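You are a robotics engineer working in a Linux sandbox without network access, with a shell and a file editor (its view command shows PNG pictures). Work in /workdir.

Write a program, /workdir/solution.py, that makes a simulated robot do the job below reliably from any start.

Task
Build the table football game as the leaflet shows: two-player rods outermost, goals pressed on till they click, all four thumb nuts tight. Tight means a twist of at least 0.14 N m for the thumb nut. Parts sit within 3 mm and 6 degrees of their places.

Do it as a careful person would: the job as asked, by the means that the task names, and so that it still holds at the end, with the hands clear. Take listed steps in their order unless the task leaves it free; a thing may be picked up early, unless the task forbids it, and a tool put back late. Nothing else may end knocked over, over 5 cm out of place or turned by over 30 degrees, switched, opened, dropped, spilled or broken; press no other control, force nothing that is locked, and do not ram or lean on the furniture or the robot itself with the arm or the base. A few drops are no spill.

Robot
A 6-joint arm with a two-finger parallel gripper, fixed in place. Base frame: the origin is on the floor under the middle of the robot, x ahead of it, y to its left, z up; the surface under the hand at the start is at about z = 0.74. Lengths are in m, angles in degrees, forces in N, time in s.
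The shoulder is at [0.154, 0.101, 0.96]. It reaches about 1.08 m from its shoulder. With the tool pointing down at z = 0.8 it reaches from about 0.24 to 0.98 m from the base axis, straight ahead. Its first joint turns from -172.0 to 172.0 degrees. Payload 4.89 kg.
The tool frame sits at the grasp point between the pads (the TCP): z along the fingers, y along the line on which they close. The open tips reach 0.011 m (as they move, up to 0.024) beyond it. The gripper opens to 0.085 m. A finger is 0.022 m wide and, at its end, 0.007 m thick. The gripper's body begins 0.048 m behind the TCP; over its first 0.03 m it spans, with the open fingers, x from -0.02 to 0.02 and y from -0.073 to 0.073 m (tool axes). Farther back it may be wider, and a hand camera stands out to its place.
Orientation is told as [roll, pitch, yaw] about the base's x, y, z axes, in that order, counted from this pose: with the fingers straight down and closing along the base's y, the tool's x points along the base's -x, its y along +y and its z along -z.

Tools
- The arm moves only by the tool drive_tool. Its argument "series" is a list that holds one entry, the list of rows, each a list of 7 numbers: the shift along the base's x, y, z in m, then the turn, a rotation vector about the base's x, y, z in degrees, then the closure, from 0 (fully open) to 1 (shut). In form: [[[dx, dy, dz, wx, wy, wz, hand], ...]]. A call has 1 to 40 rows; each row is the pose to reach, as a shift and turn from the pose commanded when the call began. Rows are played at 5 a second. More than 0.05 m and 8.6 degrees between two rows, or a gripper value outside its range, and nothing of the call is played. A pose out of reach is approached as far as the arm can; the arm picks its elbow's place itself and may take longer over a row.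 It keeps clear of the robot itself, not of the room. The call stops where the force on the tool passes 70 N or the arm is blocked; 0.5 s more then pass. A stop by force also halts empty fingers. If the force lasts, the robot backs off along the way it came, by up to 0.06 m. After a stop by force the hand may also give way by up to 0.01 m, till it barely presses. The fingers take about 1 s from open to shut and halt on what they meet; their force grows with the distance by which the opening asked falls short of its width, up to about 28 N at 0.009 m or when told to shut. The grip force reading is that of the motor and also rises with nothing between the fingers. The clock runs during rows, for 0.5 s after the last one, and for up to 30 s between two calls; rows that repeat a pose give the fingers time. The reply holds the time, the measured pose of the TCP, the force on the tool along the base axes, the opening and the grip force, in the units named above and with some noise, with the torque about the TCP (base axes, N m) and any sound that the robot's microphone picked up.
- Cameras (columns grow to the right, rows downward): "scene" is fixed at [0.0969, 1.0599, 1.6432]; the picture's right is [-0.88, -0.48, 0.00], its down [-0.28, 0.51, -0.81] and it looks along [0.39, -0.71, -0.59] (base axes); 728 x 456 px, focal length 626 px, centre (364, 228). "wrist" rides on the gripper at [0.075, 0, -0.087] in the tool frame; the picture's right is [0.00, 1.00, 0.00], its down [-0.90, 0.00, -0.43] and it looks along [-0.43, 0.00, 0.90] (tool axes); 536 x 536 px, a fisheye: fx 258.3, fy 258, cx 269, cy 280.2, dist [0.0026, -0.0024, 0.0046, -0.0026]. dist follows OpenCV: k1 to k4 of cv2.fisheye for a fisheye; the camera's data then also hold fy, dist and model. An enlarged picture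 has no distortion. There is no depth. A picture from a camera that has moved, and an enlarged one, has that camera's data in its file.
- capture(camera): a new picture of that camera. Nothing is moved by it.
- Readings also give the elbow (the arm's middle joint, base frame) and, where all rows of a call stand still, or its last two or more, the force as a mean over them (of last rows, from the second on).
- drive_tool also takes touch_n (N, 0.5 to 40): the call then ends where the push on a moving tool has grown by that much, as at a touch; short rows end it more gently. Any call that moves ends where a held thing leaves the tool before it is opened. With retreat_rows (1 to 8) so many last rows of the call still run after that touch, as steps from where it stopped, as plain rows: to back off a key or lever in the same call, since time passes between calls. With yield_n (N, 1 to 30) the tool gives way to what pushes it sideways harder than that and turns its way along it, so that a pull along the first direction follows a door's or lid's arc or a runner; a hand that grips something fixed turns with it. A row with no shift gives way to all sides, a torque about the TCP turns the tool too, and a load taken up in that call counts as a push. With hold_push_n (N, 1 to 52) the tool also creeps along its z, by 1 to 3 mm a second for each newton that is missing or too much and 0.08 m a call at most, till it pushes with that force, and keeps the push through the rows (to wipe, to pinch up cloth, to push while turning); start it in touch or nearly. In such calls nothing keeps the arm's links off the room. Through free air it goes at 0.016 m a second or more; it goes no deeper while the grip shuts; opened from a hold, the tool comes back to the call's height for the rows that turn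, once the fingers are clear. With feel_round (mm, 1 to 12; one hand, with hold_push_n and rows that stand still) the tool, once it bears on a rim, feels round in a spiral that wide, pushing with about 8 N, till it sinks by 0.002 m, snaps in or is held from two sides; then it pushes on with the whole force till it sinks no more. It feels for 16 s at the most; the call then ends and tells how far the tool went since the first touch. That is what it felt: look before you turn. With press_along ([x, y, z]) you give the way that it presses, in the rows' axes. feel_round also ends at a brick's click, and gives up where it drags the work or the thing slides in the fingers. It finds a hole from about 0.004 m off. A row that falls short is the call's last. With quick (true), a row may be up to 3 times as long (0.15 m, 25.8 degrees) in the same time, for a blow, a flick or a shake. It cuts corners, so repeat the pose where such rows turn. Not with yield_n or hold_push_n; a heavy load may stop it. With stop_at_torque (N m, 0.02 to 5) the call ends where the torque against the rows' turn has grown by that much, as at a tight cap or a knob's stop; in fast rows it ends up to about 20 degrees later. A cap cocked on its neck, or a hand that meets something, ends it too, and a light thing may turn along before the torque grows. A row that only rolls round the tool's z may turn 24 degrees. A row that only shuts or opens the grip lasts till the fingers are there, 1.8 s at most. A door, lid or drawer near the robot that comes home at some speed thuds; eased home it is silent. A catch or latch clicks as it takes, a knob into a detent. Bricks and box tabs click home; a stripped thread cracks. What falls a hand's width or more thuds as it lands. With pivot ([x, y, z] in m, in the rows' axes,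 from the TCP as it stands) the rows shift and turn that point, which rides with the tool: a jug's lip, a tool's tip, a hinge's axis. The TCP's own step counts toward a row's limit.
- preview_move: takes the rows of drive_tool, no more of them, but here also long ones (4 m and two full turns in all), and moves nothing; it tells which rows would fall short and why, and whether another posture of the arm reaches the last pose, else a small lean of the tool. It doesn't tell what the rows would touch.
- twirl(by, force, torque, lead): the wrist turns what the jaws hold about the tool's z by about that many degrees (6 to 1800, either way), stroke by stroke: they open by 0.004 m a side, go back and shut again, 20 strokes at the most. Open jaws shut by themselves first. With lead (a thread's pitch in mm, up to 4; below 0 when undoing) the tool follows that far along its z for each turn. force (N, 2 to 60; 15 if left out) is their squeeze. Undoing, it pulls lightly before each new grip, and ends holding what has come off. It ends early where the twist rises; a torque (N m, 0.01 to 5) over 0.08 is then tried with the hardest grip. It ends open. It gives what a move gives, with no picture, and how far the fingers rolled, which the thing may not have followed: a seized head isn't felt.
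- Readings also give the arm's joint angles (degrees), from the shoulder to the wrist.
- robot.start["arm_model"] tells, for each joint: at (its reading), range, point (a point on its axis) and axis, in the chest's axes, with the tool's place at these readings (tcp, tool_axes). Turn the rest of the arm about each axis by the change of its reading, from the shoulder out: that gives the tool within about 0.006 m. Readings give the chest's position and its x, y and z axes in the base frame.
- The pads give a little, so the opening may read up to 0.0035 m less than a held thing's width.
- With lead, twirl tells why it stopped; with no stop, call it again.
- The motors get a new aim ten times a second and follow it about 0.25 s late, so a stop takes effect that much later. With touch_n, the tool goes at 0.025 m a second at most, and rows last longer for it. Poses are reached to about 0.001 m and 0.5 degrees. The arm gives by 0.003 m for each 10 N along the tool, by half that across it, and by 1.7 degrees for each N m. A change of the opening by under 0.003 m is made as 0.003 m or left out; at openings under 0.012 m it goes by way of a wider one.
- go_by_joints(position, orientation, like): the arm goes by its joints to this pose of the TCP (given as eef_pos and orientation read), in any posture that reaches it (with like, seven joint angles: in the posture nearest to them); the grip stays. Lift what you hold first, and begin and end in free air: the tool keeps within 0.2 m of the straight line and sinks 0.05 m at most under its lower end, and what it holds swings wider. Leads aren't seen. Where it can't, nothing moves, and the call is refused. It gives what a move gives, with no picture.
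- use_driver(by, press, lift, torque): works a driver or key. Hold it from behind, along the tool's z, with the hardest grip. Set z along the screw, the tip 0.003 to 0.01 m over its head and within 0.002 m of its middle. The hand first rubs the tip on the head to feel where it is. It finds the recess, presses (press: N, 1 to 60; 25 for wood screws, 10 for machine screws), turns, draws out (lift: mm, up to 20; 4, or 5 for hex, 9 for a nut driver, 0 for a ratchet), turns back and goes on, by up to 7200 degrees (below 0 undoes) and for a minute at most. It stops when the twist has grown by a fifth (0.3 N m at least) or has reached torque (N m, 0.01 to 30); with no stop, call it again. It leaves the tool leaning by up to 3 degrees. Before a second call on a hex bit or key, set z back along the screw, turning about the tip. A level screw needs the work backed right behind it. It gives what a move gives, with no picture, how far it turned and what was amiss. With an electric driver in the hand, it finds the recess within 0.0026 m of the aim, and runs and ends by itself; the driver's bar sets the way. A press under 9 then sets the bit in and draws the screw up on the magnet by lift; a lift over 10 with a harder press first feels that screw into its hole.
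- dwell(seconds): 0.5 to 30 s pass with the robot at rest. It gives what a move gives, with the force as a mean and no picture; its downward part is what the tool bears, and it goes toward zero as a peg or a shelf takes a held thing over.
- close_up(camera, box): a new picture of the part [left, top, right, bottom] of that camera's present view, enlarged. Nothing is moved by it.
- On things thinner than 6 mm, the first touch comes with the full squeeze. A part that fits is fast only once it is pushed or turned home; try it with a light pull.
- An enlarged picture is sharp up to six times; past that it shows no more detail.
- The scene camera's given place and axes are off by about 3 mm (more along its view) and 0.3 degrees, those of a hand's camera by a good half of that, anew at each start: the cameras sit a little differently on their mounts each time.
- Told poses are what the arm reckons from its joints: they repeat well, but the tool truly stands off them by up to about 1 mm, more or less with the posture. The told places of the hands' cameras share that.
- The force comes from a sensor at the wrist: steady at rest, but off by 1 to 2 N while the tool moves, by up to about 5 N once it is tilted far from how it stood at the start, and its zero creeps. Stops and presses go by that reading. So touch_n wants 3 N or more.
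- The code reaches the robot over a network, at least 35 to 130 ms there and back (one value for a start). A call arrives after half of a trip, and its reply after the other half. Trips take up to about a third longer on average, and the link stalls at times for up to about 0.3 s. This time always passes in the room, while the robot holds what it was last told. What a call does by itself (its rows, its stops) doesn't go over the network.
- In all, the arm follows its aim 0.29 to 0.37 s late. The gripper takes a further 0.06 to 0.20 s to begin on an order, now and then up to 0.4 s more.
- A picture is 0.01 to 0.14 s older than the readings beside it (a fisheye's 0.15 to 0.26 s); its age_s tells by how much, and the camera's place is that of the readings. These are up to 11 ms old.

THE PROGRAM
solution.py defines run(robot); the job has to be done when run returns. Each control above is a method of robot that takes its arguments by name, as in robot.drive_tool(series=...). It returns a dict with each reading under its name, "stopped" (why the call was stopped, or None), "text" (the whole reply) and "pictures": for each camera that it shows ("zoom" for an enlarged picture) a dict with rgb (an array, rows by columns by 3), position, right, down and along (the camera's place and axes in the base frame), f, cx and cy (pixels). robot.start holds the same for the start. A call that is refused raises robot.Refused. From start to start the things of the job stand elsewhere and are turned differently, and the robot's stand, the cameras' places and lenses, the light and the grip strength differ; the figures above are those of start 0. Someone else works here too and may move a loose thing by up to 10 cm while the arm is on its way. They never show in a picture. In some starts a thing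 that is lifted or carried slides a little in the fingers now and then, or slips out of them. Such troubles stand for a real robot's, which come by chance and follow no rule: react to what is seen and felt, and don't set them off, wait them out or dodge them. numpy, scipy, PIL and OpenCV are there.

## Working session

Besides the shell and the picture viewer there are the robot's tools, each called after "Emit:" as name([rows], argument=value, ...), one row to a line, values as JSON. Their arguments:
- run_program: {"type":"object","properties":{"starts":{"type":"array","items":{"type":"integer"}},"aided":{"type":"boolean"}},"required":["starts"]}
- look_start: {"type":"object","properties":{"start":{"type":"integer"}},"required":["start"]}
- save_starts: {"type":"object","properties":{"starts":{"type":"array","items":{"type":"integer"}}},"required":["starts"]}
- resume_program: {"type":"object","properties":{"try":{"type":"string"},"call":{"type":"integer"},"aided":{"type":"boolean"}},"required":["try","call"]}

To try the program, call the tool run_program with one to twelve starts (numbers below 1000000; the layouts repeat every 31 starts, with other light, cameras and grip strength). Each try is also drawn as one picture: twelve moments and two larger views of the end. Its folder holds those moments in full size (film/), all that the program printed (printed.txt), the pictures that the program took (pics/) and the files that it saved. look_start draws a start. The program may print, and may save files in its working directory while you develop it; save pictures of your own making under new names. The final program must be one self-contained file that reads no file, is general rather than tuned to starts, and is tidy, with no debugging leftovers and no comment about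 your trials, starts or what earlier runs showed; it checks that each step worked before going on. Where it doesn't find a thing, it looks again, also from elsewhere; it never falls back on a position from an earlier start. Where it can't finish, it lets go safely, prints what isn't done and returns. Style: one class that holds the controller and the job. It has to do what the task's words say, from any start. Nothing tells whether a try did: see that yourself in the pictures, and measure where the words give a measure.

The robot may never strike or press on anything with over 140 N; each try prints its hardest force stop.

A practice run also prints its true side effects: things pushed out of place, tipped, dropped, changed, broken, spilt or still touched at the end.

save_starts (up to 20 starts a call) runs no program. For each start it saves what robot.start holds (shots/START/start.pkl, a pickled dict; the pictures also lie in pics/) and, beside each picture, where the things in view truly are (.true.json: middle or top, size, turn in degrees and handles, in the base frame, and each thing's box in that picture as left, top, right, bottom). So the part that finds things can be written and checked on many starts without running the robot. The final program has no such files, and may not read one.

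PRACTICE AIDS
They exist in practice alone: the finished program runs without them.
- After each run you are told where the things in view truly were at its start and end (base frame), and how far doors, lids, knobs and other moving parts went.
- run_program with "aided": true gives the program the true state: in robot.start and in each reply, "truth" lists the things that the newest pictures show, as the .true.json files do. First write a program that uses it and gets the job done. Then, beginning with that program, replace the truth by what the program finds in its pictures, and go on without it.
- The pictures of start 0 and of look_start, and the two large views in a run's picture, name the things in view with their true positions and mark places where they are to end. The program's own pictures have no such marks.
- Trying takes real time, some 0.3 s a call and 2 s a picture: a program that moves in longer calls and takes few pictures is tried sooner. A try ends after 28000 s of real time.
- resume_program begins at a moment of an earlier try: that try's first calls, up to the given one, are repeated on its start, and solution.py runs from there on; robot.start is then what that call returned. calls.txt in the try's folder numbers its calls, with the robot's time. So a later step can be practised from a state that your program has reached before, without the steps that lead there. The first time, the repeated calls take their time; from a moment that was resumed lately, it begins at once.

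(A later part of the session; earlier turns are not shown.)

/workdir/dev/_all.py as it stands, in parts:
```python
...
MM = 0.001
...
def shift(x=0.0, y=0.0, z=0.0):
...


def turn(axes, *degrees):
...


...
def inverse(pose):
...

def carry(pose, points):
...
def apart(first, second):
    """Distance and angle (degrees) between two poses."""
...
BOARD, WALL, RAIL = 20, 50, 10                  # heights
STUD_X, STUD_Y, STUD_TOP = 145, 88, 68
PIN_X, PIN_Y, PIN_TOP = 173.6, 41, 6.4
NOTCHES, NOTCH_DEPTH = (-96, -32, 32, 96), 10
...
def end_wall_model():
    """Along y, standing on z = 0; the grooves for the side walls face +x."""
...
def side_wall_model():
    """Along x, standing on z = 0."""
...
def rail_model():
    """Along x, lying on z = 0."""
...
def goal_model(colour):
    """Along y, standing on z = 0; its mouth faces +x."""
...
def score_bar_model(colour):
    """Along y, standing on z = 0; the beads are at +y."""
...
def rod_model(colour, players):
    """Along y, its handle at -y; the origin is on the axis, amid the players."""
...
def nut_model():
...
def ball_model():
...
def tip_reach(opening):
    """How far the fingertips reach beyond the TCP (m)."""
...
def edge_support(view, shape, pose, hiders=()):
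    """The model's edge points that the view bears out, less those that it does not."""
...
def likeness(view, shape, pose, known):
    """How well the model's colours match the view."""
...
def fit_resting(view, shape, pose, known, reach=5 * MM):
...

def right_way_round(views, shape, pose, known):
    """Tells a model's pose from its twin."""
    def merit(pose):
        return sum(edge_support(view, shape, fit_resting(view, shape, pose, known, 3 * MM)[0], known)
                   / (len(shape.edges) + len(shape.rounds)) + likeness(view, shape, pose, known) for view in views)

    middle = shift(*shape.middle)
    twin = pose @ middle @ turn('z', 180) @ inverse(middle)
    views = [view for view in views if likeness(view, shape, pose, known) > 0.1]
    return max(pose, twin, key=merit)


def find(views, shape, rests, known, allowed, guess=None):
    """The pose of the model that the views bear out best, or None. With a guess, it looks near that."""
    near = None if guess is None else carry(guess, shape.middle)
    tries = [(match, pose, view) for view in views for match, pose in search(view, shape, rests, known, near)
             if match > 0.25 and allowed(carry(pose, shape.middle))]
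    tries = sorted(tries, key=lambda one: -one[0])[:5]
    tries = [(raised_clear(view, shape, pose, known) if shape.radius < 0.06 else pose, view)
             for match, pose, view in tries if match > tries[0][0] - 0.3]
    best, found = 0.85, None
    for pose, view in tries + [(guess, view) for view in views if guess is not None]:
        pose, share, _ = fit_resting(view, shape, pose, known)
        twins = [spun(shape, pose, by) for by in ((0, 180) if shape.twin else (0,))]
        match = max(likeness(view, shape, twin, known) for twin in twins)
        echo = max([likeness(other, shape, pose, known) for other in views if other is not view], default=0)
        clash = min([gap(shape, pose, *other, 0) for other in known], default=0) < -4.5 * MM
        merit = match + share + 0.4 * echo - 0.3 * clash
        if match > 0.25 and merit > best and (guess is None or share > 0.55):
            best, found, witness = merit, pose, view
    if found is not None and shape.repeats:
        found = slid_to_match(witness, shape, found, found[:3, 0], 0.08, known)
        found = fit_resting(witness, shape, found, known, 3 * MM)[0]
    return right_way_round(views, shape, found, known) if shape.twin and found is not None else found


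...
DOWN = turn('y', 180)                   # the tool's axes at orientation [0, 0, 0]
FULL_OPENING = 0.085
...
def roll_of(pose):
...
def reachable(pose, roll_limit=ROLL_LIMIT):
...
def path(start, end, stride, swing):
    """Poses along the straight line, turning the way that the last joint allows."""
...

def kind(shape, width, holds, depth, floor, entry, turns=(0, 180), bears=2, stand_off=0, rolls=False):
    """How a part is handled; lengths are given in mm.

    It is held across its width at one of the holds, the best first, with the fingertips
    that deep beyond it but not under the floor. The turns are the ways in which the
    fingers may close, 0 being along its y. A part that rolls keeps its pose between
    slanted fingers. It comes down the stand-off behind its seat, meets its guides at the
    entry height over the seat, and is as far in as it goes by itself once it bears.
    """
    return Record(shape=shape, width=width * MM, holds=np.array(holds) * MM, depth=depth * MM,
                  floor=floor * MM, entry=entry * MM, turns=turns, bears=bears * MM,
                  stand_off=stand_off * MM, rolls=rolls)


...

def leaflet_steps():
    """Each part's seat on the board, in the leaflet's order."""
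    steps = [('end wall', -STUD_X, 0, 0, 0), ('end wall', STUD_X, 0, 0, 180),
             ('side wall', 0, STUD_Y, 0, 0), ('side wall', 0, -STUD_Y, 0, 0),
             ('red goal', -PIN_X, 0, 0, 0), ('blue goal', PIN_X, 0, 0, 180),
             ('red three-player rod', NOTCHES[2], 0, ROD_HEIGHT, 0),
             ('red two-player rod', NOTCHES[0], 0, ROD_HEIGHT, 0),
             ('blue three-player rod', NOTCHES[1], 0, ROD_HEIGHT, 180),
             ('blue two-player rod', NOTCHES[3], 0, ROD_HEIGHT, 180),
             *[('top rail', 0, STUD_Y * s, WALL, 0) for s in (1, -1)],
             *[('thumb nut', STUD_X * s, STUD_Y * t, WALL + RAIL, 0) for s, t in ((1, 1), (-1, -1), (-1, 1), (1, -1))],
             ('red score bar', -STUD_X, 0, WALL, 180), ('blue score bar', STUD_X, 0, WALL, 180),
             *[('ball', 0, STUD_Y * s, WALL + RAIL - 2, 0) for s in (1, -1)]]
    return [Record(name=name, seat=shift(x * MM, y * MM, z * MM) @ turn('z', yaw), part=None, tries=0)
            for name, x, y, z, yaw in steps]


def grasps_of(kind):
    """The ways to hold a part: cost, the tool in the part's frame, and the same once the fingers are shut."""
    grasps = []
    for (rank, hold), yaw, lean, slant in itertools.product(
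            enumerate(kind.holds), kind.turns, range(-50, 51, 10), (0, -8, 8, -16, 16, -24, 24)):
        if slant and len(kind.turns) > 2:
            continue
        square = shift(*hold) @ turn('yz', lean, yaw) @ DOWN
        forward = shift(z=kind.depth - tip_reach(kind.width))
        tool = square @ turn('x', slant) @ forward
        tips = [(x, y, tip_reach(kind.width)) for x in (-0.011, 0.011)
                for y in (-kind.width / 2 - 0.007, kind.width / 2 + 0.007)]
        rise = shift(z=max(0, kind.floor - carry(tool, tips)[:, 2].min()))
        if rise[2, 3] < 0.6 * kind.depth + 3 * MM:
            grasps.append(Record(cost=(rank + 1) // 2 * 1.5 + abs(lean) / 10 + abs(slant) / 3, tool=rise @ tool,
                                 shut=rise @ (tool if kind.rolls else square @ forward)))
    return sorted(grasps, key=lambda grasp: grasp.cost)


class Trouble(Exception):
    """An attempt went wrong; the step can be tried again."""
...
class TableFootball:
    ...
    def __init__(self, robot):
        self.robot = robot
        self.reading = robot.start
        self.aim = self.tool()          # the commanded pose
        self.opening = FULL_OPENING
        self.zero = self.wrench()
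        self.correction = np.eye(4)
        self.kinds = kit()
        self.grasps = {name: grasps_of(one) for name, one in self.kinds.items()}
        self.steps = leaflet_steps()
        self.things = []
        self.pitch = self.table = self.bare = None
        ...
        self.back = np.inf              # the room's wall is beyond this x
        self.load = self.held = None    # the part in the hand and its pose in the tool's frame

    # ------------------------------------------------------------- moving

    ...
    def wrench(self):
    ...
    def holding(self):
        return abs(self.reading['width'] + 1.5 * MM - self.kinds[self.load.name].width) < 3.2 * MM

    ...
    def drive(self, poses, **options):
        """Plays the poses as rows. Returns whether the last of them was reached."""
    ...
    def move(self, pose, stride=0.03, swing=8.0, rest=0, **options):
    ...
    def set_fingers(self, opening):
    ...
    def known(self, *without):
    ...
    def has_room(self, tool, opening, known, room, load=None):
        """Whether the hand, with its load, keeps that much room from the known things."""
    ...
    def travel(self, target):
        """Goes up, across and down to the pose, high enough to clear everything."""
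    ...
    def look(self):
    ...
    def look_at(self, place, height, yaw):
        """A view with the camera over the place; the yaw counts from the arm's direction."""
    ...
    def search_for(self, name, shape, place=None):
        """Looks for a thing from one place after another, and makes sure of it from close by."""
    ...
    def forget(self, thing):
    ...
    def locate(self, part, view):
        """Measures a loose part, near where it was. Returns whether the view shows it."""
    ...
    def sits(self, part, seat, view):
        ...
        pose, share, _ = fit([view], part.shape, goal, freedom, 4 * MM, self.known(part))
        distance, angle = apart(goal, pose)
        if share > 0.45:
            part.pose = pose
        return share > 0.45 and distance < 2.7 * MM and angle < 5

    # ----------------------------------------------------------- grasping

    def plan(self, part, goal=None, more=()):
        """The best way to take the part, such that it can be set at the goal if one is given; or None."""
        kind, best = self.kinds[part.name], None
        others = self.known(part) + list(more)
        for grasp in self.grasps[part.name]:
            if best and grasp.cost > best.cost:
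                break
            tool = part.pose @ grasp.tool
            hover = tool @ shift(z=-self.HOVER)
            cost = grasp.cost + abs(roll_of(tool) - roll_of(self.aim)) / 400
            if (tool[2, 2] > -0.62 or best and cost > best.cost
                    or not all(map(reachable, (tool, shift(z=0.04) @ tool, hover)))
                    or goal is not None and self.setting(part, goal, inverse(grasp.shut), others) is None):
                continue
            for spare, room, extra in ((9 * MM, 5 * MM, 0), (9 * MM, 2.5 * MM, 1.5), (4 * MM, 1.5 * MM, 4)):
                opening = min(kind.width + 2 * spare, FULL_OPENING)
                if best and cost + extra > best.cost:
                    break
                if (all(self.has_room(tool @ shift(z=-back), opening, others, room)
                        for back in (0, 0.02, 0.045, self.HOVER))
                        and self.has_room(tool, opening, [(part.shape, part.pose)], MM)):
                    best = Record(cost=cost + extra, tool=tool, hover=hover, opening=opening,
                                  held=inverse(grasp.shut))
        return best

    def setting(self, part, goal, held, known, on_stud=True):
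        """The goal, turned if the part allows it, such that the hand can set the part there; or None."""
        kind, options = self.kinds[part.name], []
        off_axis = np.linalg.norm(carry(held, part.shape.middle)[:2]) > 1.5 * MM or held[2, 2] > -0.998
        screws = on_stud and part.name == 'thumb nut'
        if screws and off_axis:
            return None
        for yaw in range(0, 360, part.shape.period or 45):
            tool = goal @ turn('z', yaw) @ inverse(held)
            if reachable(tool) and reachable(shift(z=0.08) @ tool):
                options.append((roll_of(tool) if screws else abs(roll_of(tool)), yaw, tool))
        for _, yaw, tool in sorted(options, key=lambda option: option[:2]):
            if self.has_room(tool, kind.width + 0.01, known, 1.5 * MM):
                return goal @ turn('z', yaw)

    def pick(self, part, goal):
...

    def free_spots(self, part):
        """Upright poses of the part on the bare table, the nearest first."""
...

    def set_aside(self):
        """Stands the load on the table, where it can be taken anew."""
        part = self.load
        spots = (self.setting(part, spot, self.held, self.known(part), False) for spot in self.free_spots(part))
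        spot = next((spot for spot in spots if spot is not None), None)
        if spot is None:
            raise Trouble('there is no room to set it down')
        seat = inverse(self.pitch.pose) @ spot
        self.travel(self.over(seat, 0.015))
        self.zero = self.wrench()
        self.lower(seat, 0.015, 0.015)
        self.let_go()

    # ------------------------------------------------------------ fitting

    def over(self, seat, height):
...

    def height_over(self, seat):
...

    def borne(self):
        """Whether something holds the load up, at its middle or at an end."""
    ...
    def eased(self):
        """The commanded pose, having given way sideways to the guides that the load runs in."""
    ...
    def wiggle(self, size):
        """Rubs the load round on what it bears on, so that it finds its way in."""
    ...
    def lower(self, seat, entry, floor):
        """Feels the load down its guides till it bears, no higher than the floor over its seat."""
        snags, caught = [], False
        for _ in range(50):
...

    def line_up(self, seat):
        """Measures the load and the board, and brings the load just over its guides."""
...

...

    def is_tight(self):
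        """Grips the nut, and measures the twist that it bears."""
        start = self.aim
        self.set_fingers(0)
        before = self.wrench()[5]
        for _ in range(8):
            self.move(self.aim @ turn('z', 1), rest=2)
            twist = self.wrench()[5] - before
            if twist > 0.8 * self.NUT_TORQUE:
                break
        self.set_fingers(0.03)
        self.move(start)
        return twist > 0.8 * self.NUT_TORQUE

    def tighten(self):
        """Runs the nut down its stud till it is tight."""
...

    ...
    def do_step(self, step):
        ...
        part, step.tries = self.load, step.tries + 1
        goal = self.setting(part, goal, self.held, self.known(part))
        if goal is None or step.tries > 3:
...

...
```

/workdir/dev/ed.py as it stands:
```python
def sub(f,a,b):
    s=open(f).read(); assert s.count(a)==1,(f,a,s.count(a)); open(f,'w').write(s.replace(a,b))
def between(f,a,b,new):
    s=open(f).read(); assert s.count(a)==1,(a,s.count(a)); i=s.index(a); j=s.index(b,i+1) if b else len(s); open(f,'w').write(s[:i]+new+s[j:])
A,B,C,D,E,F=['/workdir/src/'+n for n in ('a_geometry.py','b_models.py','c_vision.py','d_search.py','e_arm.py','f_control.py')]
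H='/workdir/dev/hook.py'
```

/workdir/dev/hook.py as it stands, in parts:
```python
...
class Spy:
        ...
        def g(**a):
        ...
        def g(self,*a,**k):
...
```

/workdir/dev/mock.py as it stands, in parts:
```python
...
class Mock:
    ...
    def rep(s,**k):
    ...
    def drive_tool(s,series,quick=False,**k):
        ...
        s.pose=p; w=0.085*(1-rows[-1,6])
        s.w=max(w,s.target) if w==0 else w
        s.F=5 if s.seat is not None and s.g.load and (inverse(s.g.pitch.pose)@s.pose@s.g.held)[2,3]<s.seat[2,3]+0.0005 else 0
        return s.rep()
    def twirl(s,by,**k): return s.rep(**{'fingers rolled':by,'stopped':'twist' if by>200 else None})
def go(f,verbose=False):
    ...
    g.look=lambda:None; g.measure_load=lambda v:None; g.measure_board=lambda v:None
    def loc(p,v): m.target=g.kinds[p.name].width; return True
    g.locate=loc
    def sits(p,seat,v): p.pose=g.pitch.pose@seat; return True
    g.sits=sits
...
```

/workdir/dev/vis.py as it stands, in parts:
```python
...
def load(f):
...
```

```bash
cd /workdir/dev && python - <<'EOF'
from ed import *
between(E,"def kind(","def leaflet_steps",'''def grip(width, holds, depth, floor, turns=(0, 180), slants=(8, 16, 24, 32), cost=0):
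    """The ways to hold a part across that width; lengths are given in mm.

    The fingers close on one of the holds, the best first, with their tips that deep beyond
    it but not under the floor. The turns are the directions in which they may close, 0 being
    along the part's y. A grasp has a cost, the tool's pose in the part's frame, and that
    pose once the shut fingers have squared the part.
    """
    width, depth, grasps = width * MM, depth * MM, []
    forward = shift(z=depth - tip_reach(width))
    tips = [(x, y, tip_reach(width)) for x in (-0.011, 0.011) for y in (-width / 2 - 0.007, width / 2 + 0.007)]
    for (rank, hold), yaw, lean, slant in itertools.product(
            enumerate(holds), turns, range(-50, 51, 10), (0, *slants, *(-slant for slant in slants))):
        square = turn('z', yaw * (len(turns) > 2)) @ shift(*np.array(hold) * MM)
        square = square @ turn('yz', lean, yaw * (len(turns) <= 2)) @ DOWN
        tool = square @ turn('x', slant) @ forward
        rise = shift(z=max(0, floor * MM - carry(tool, tips)[:, 2].min()))
        if rise[2, 3] < 0.6 * depth + 3 * MM:
            grasps.append(Record(cost=cost + (rank + 1) // 2 * 1.5 + abs(lean) / 10 + abs(slant) / 3,
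                                 width=width, tool=rise @ tool, squared=rise @ square @ forward))
    return grasps


def kind(shape, grasps, entry, bears=3, stand_off=0, rolls=False):
    """How a part is handled; lengths are given in mm.

    It comes down the stand-off behind its seat, meets its guides at the entry height over
    the seat, and is as far in as it goes by itself once it bears. A part that rolls keeps
    its pose between slanted fingers.
    """
    return Record(shape=shape, grasps=sorted(grasps, key=lambda grasp: grasp.cost), entry=entry * MM,
                  bears=bears * MM, stand_off=stand_off * MM, rolls=rolls)


def kit():
    """The kinds of parts, in the order in which they are looked for."""
    kinds, across, any_way = {}, (90, 270), range(0, 360, 15)
    for colour in ('red', 'blue'):
        grasps = grip(66, [(0, 0, 23)], 11, 7) + grip(32, [(0, -20, 23), (0, 20, 23)], 11, 7, across, cost=4)
        kinds[f'{colour} goal'] = kind(goal_model(colour), grasps, PIN_TOP, 3.2, stand_off=3)
        for name, players, holds in (('three', (-50, 0, 50), (-25, 25, -90)), ('two', (-38, 38), (-15, 0, 15, -90))):
            grasps = grip(6, [(0, y, 0) for y in holds], 9, -20, across, (8, 16, 24, 36, 45))
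            kinds[f'{colour} {name}-player rod'] = kind(rod_model(colour, players), grasps, NOTCH_DEPTH, 5, rolls=True)
        grasps = grip(16, [(0, y, 5) for y in (0, -15, 15, -28, 28)], 4, 1, across)
        kinds[f'{colour} score bar'] = kind(score_bar_model(colour), grasps, 6, 2.5)
    grasps = grip(22, [(0, 0, 41), (0, -45, 38), (0, 45, 38)], 14, 15, across)
    kinds['end wall'] = kind(end_wall_model(), grasps, STUD_TOP)
    kinds['side wall'] = kind(side_wall_model(), grip(8, [(x, 0, 36) for x in (0, -30, 30)], 14, 18), WALL)
    kinds['top rail'] = kind(rail_model(), grip(22, [(x, 0, 5) for x in (0, -30, 30)], 5, 0.5), STUD_TOP - WALL)
    grasps = grip(20, [(x, 0, 10) for x in (0, -5, 5)], 6, 3, any_way, (12, 24))
    kinds['ball'] = kind(ball_model(), grasps, 2, 3.5, rolls=True)
    grasps = grip(20, [(x, 0, 7) for x in (0, -6, 6)], 4, 3, any_way, (12, 24))
    kinds['thumb nut'] = kind(nut_model(), grasps, STUD_TOP - WALL - RAIL, 7.2)
    return kinds


''')
between(E,"\n\ndef grasps_of",None,"")
sub(F,"        self.grasps = {name: grasps_of(one) for name, one in self.kinds.items()}\n","")
sub(F,"        self.load = self.held = None    # the part in the hand and its pose in the tool's frame\n",
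      "        self.load = self.held = None    # the part in the hand and its pose in the tool's frame\n        self.width = 0                  # its width between the fingers\n")
sub(F,"self.kinds[self.load.name].width) < 3.2","self.width) < 3.2")
between(F,"    def plan(self","    def free_spots",'''    def plan(self, part, goal=None, more=()):
        """The best way to take the part, such that it can be set at the goal if one is given; or None."""
        kind, best = self.kinds[part.name], Record(cost=np.inf)
        others = self.known(part) + list(more)
        for grasp in kind.grasps:
            if grasp.cost > best.cost:
                break
            tool, held = part.pose @ grasp.tool, inverse(grasp.tool if kind.rolls else grasp.squared)
            hover = tool @ shift(z=-self.HOVER)
            cost = grasp.cost + abs(roll_of(tool) - roll_of(self.aim)) / 400
            if (tool[2, 2] > -0.62 or cost > best.cost
                    or not all(map(reachable, (tool, shift(z=0.04) @ tool, hover)))
                    or not self.has_room(tool, grasp.width + 8 * MM, others, 1.5 * MM)
                    or goal is not None and self.setting(part, goal, held, grasp.width, others) is None):
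                continue
            for spare, room, extra in ((9 * MM, 5 * MM, 0), (9 * MM, 2.5 * MM, 1.5), (4 * MM, 1.5 * MM, 4)):
                opening = min(grasp.width + 2 * spare, FULL_OPENING)
                if (cost + extra < best.cost and self.has_room(tool, opening, [(part.shape, part.pose)], MM)
                        and all(self.has_room(tool @ shift(z=-back), opening, others, room)
                                for back in (0, 0.02, 0.045, self.HOVER))):
                    best = Record(cost=cost + extra, tool=tool, hover=hover, opening=opening,
                                  held=held, width=grasp.width)
        return best if best.cost < np.inf else None

    def setting(self, part, goal, held, width, known, on_stud=True):
        """The goal, turned if the part allows it, such that the hand can set the part there; or None."""
        screws, options = on_stud and part.name == 'thumb nut', []
        if screws and (np.linalg.norm(carry(held, part.shape.middle)[:2]) > 2.5 * MM or held[2, 2] > -0.998):
            return None
        for yaw in range(0, 360, part.shape.period or 45):
            tool = goal @ turn('z', yaw) @ inverse(held)
            if reachable(tool) and reachable(shift(z=0.08) @ tool):
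                options.append((roll_of(tool) if screws else abs(roll_of(tool)), yaw, tool))
        for _, yaw, tool in sorted(options, key=lambda option: option[:2]):
            if self.has_room(tool, width + 0.01, known, 1.5 * MM):
                return goal @ turn('z', yaw)

    def approach(self, part, goal):
        """Brings the open hand over the part. Returns the part, the grasp, and the views that showed it there."""
        views = []
        for _ in range(7):
            grasp = self.plan(part, goal) or self.plan(part)
            if grasp is None and views:
                raise Trouble('there is no way to hold it')
            if grasp is None:
                view = self.look_at(part.pose[:3, 3], 0.16, 0)
            else:
                distance, angle = apart(self.aim, grasp.hover)
                self.opening = grasp.opening
                if views and distance < 0.02 and angle < 12:
                    return part, grasp, views
                self.travel(grasp.hover)
                view = self.look()
            before = carry(part.pose, part.shape.middle)
            if self.locate(part, view):
                views = [view] + (views if np.linalg.norm(carry(part.pose, part.shape.middle) - before) < 4 * MM else [])
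                part.pose = right_way_round(views, part.shape, part.pose, self.known(part))
            else:
                self.forget(part)
                part, views = self.search_for(part.name, part.shape, part.pose[:3, 3]), []
        raise Trouble('it is not seen clearly')

    def pick(self, part, goal):
        """Takes the part, if it can be done in a way that suits the goal."""
        part, grasp, views = self.approach(part, goal)
        above = grasp.tool @ shift(z=-0.06)
        self.drive(path(self.aim, above, 0.01, 3) + path(above, grasp.tool, 0.005, 3), touch_n=7)
        try:
            if apart(self.tool(), grasp.tool)[0] > 3 * MM:
                raise Trouble('the fingers met something')
            view = self.look()
            pose, share, count = fit_resting(view, part.shape, part.pose, self.known(part), 3 * MM)
            if count > 25 and (share < 0.45 or np.linalg.norm((pose - part.pose)[:2, 3]) > 4 * MM):
                raise Trouble('it is no longer between the fingers')
            self.width = grasp.width
            self.set_fingers(0)
            if not self.holding():
                self.set_fingers(grasp.opening)
                raise Trouble('the fingers did not get it')
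        except Trouble:
            self.move(grasp.hover)
            raise
        x, _, z = (inverse(self.tool()) @ part.pose - grasp.held)[:3, 3]
        turned = inverse(part.pose) @ right_way_round([view, *views], part.shape, part.pose, self.known(part))
        self.load, self.held = part, shift(x, 0, z) @ grasp.held @ turned

    def let_go(self):
        part, self.load = self.load, None
        part.pose = self.tool() @ self.held
        self.set_fingers(min(self.width + 0.01, FULL_OPENING))
        self.move(self.aim @ shift(z=-0.07), 0.012)

''')
between(F,"    def set_aside(self):","    # ------------------------------------------------------------ fitting",'''    def set_aside(self):
        """Stands the load on the table, where it can be taken anew."""
        part = self.load
        spots = (self.setting(part, spot, self.held, self.width, self.known(part), False)
                 for spot in self.free_spots(part))
        spot = next((spot for spot in spots if spot is not None), None)
        if spot is None:
            raise Trouble('there is no room to set it down')
        self.travel(shift(z=0.015) @ spot @ inverse(self.held))
        if self.move(shift(z=-0.035) @ self.aim, 1.5 * MM, touch_n=4):
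            raise Trouble('it did not meet the table')
        self.let_go()
        part.pose = spot

''')
sub(F,"goal = self.setting(part, goal, self.held, self.known(part))","goal = self.setting(part, goal, self.held, self.width, self.known(part))")
between(F,"        snags, caught = [], False","    def line_up",'''        snags = []
        for _ in range(70):
            height = self.height_over(seat)
            if height < -8 * MM:
                raise Trouble('it met nothing at its seat')
            if not self.borne():
                stride = 4 * MM if entry - 0.012 > height > 6 * MM else 2.2 * MM
                self.move(shift(z=-stride) @ self.eased(), stride / 2, rest=2)
            elif height < floor * (1 + 0.2 * len(snags)):
                return
            else:
                snags = [earlier for earlier in snags if earlier < height + 4 * MM] + [height]
                if len(snags) > 5:
                    break
                self.wiggle((1 + 0.5 * len(snags)) * MM)
        raise Trouble('it does not go in')

''')
between(F,"    def is_tight(self):","    def tighten",'''    def is_tight(self):
        """Grips the nut, and measures the twist that it bears."""
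        start, zero, twist = self.aim, self.wrench()[5], 0
        self.set_fingers(0)
        while twist < 0.75 * self.NUT_TORQUE and apart(start, self.aim)[1] < 8:
            self.move(self.aim @ turn('z', 1), rest=2)
            twist = self.wrench()[5] - zero
        self.set_fingers(0.03)
        self.move(start)
        return twist >= 0.75 * self.NUT_TORQUE

''')
between(D,"def right_way_round","def find(",'''def right_way_round(views, shape, pose, known, doubt=0.0):
    """Tells a model's pose from its twin, which has to match better by the doubt."""
    def merit(pose):
        return sum(edge_support(view, shape, fit_resting(view, shape, pose, known, 3 * MM)[0], known)
                   / (len(shape.edges) + len(shape.rounds)) + likeness(view, shape, pose, known) for view in views)

    if not shape.twin:
        return pose
    middle = shift(*shape.middle)
    twin = pose @ middle @ turn('z', 180) @ inverse(middle)
    views = [view for view in views if likeness(view, shape, pose, known) > 0.1]
    return twin if merit(twin) > merit(pose) + doubt else pose


''')
sub(D,"    return right_way_round(views, shape, found, known) if shape.twin and found is not None else found","    return None if found is None else right_way_round(views, shape, found, known)")
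sub(F,'''        distance, angle = apart(goal, pose)
        if share > 0.45:
            part.pose = pose
        return share''','''        if share > 0.45:
            part.pose = pose = right_way_round([view], part.shape, pose, self.known(part), 0.02)
        distance, angle = apart(goal, pose)
        return share''')
sub('mock.py',"m.target=g.kinds[p.name].width; return True","return True")
sub('mock.py',"s.w=max(w,s.target) if w==0 else w","s.w=s.g.width if w==0 else w")
sub('mock.py',"        return s.rep()\n","        if k.get('touch_n')==4: s.pose=shift(z=0.02)@p; return s.rep(stopped='touch')\n        return s.rep()\n")
sub('mock.py',"    g.locate=loc\n","    g.locate=loc; g.start_thread=lambda:None; g.is_tight=lambda:True\n    globals()['fit_resting']=None\n    import lib; lib.fit_resting=lambda v,s,p,*a:(p,1,0); lib.right_way_round=lambda v,s,p,*a:p\n")
EOF
time python mock.py ../runs/017_start{3,5,6,7,11}/state18.pkl 2>&1 | grep -v collides | tail -30
```

```text
Not done: []
../runs/017_start3/state18.pkl | 11s | 336 | calls | end wall lean 30 | aside 0.42,-0.18 | top rail lean 10 | thumb nut lean 12 | thumb nut lean 12
Not done: []
../runs/017_start5/state18.pkl | 6s | 334 | calls | aside 0.81,-0.30 | red three-player rod lean 4
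Not done: []
../runs/017_start6/state18.pkl | 8s | 339 | calls | blue goal lean 20 | aside 0.60,0.54 | red two-player rod lean 12 | thumb nut lean 12
Not done: []
../runs/017_start7/state18.pkl | 7s | 329 | calls | end wall lean 16 | top rail lean 10 | top rail lean 20
Not done: []
../runs/017_start11/state18.pkl | 14s | 354 | calls | end wall lean 40 | aside 0.51,-0.45 | top rail lean 10 | thumb nut lean 12 | thumb nut lean 20 | aside 0.51,-0.45 | thumb nut lean 30 | aside 0.51,-0.45 | red score bar lean 10 | ball lean 20
real	0m53.028s
user	0m55.933s
sys	0m0.088s
```

```bash
cd /workdir && wc -l src/*.py && cat src/e_arm.py
```

```text
  186 src/a_geometry.py
  208 src/b_models.py
  171 src/c_vision.py
  192 src/d_search.py
  147 src/e_arm.py
  613 src/f_control.py
 1517 total


# -------------------------------------------------------------------- arm

DOWN = turn('y', 180)                   # the tool's axes at orientation [0, 0, 0]
FULL_OPENING = 0.085
FIRST_JOINT = np.array([0.06, 0.0, 0.96])
SIDE_OFFSET, WRIST_LINK, TOOL_LENGTH, ARM_LENGTH = 0.1336, 0.0997, 0.2423, 0.817
ROLL_LIMIT = 170
GIVE = 0.3 * MM                         # how far the arm gives along the tool, for each newton


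def wrist_of(place, pointing):
    """The frame from which the last joint counts, and how far the arm is stretched."""
    wrist = place - TOOL_LENGTH * pointing - FIRST_JOINT
    first = np.arctan2(wrist[1], wrist[0]) - np.arcsin(min(1, SIDE_OFFSET / np.hypot(*wrist[:2])))
    back = unit(np.cross([-np.sin(first), np.cos(first), 0], pointing))
    frame = shift(*place)
    frame[:3, :3] = np.array([back, np.cross(pointing, back), pointing]).T
    joint = wrist + WRIST_LINK * back
    return frame, np.hypot(joint @ [np.cos(first), np.sin(first), 0], joint[2])


def roll_of(pose):
    frame, _ = wrist_of(pose[:3, 3], pose[:3, 2])
    return heading(pose[:3, 0] @ frame[:3, :3])


def reachable(pose, roll_limit=ROLL_LIMIT):
    _, stretch = wrist_of(pose[:3, 3], pose[:3, 2])
    return 0.22 < stretch < ARM_LENGTH - 0.012 and abs(roll_of(pose)) < roll_limit


def tool_pose(place, yaw=0.0, pitch=0.0):
    return shift(*place) @ turn('yz', pitch, yaw) @ DOWN


def path(start, end, stride, swing):
    """Poses along the straight line, turning the way that the last joint allows."""
    rolls = roll_of(start), roll_of(end)
    count = max(1, int(np.linalg.norm(end[:3, 3] - start[:3, 3]) / stride + 0.999))
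    while True:
        poses = [start]
        for share in np.linspace(0, 1, count + 1)[1:]:
            place, pointing = (start[:3, k] + share * (end[:3, k] - start[:3, k]) for k in (3, 2))
            roll = rolls[0] + share * (rolls[1] - rolls[0])
            poses.append(wrist_of(place, unit(pointing))[0] @ turn('z', roll))
        widest = max(apart(*pair)[1] for pair in zip(poses, poses[1:]))
        if widest <= swing:
            return poses[1:]
        count = max(count + 1, int(count * min(widest / swing, 4)))


def route(corners, stride, swing):
    """The paths from each corner to the next."""
    return [pose for start, end in zip(corners, corners[1:]) if not np.allclose(start, end)
            for pose in path(start, end, stride, swing)]


def nearest_on(line, pose):
    """The pose on the way through the line's poses that is nearest to the given one."""
    way = [start @ small_motion(share * motion_of(inverse(start) @ end))
           for start, end in zip(line, line[1:]) for share in np.linspace(0, 1, 21)]
    return min(way, key=lambda one: np.dot(apart(one, pose), (1, 0.5 * MM)))


def within_reach(pose):
    """The pose, drawn in toward the robot as far as is needed."""
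    inward = shift(*unit((FIRST_JOINT - pose[:3, 3]) * [1, 1, 0]) * 0.01)
    while wrist_of(pose[:3, 3], pose[:3, 2])[1] > ARM_LENGTH - 0.012:
        pose = inward @ pose
    return pose


# ---------------------------------------------------------------- the kit

def grip(width, holds, depth, floor, turns=(0, 180), slants=(8, 16, 24, 32), cost=0):
    """The ways to hold a part across that width; lengths are given in mm.

    The fingers close on one of the holds, the best first, with their tips that deep beyond
    it but not under the floor. The turns are the directions in which they may close, 0 being
    along the part's y. A grasp has a cost, the tool's pose in the part's frame, and that
    pose once the shut fingers have squared the part.
    """
    width, depth, grasps = width * MM, depth * MM, []
    forward = shift(z=depth - tip_reach(width))
    tips = [(x, y, tip_reach(width)) for x in (-0.011, 0.011) for y in (-width / 2 - 0.007, width / 2 + 0.007)]
    for (rank, hold), yaw, lean, slant in itertools.product(
            enumerate(holds), turns, range(-50, 51, 10), (0, *slants, *(-slant for slant in slants))):
        square = turn('z', yaw * (len(turns) > 2)) @ shift(*np.array(hold) * MM)
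        square = square @ turn('yz', lean, yaw * (len(turns) <= 2)) @ DOWN
        tool = square @ turn('x', slant) @ forward
        rise = shift(z=max(0, floor * MM - carry(tool, tips)[:, 2].min()))
        if rise[2, 3] < 0.6 * depth + 3 * MM:
            grasps.append(Record(cost=cost + (rank + 1) // 2 * 1.5 + abs(lean) / 10 + abs(slant) / 3,
                                 width=width, tool=rise @ tool, squared=rise @ square @ forward))
    return grasps


def kind(shape, grasps, entry, bears=3, stand_off=0, rolls=False):
    """How a part is handled; lengths are given in mm.

    It comes down the stand-off behind its seat, meets its guides at the entry height over
    the seat, and is as far in as it goes by itself once it bears. A part that rolls keeps
    its pose between slanted fingers.
    """
    return Record(shape=shape, grasps=sorted(grasps, key=lambda grasp: grasp.cost), entry=entry * MM,
                  bears=bears * MM, stand_off=stand_off * MM, rolls=rolls)


def kit():
    """The kinds of parts, in the order in which they are looked for."""
    kinds, across, any_way = {}, (90, 270), range(0, 360, 15)
    for colour in ('red', 'blue'):
        grasps = grip(66, [(0, 0, 23)], 11, 7) + grip(32, [(0, -20, 23), (0, 20, 23)], 11, 7, across, cost=4)
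        kinds[f'{colour} goal'] = kind(goal_model(colour), grasps, PIN_TOP, 3.2, stand_off=3)
        for name, players, holds in (('three', (-50, 0, 50), (-25, 25, -90)), ('two', (-38, 38), (-15, 0, 15, -90))):
            grasps = grip(6, [(0, y, 0) for y in holds], 9, -20, across, (8, 16, 24, 36, 45))
            kinds[f'{colour} {name}-player rod'] = kind(rod_model(colour, players), grasps, NOTCH_DEPTH, 5, rolls=True)
        grasps = grip(16, [(0, y, 5) for y in (0, -15, 15, -28, 28)], 4, 1, across)
        kinds[f'{colour} score bar'] = kind(score_bar_model(colour), grasps, 6, 2.5)
    grasps = grip(22, [(0, 0, 41), (0, -45, 38), (0, 45, 38)], 14, 15, across)
    kinds['end wall'] = kind(end_wall_model(), grasps, STUD_TOP)
    kinds['side wall'] = kind(side_wall_model(), grip(8, [(x, 0, 36) for x in (0, -30, 30)], 14, 18), WALL)
    kinds['top rail'] = kind(rail_model(), grip(22, [(x, 0, 5) for x in (0, -30, 30)], 5, 0.5), STUD_TOP - WALL)
    grasps = grip(20, [(x, 0, 10) for x in (0, -5, 5)], 6, 3, any_way, (12, 24))
    kinds['ball'] = kind(ball_model(), grasps, 2, 3.5, rolls=True)
    grasps = grip(20, [(x, 0, 7) for x in (0, -6, 6)], 4, 3, any_way, (12, 24))
    kinds['thumb nut'] = kind(nut_model(), grasps, STUD_TOP - WALL - RAIL, 7.2)
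    return kinds


def leaflet_steps():
    """Each part's seat on the board, in the leaflet's order."""
    steps = [('end wall', -STUD_X, 0, 0, 0), ('end wall', STUD_X, 0, 0, 180),
             ('side wall', 0, STUD_Y, 0, 0), ('side wall', 0, -STUD_Y, 0, 0),
             ('red goal', -PIN_X, 0, 0, 0), ('blue goal', PIN_X, 0, 0, 180),
             ('red three-player rod', NOTCHES[2], 0, ROD_HEIGHT, 0),
             ('red two-player rod', NOTCHES[0], 0, ROD_HEIGHT, 0),
             ('blue three-player rod', NOTCHES[1], 0, ROD_HEIGHT, 180),
             ('blue two-player rod', NOTCHES[3], 0, ROD_HEIGHT, 180),
             *[('top rail', 0, STUD_Y * s, WALL, 0) for s in (1, -1)],
             *[('thumb nut', STUD_X * s, STUD_Y * t, WALL + RAIL, 0) for s, t in ((1, 1), (-1, -1), (-1, 1), (1, -1))],
             ('red score bar', -STUD_X, 0, WALL, 180), ('blue score bar', STUD_X, 0, WALL, 180),
             *[('ball', 0, STUD_Y * s, WALL + RAIL - 2, 0) for s in (1, -1)]]
    return [Record(name=name, seat=shift(x * MM, y * MM, z * MM) @ turn('z', yaw), part=None, tries=0)
            for name, x, y, z, yaw in steps]
```

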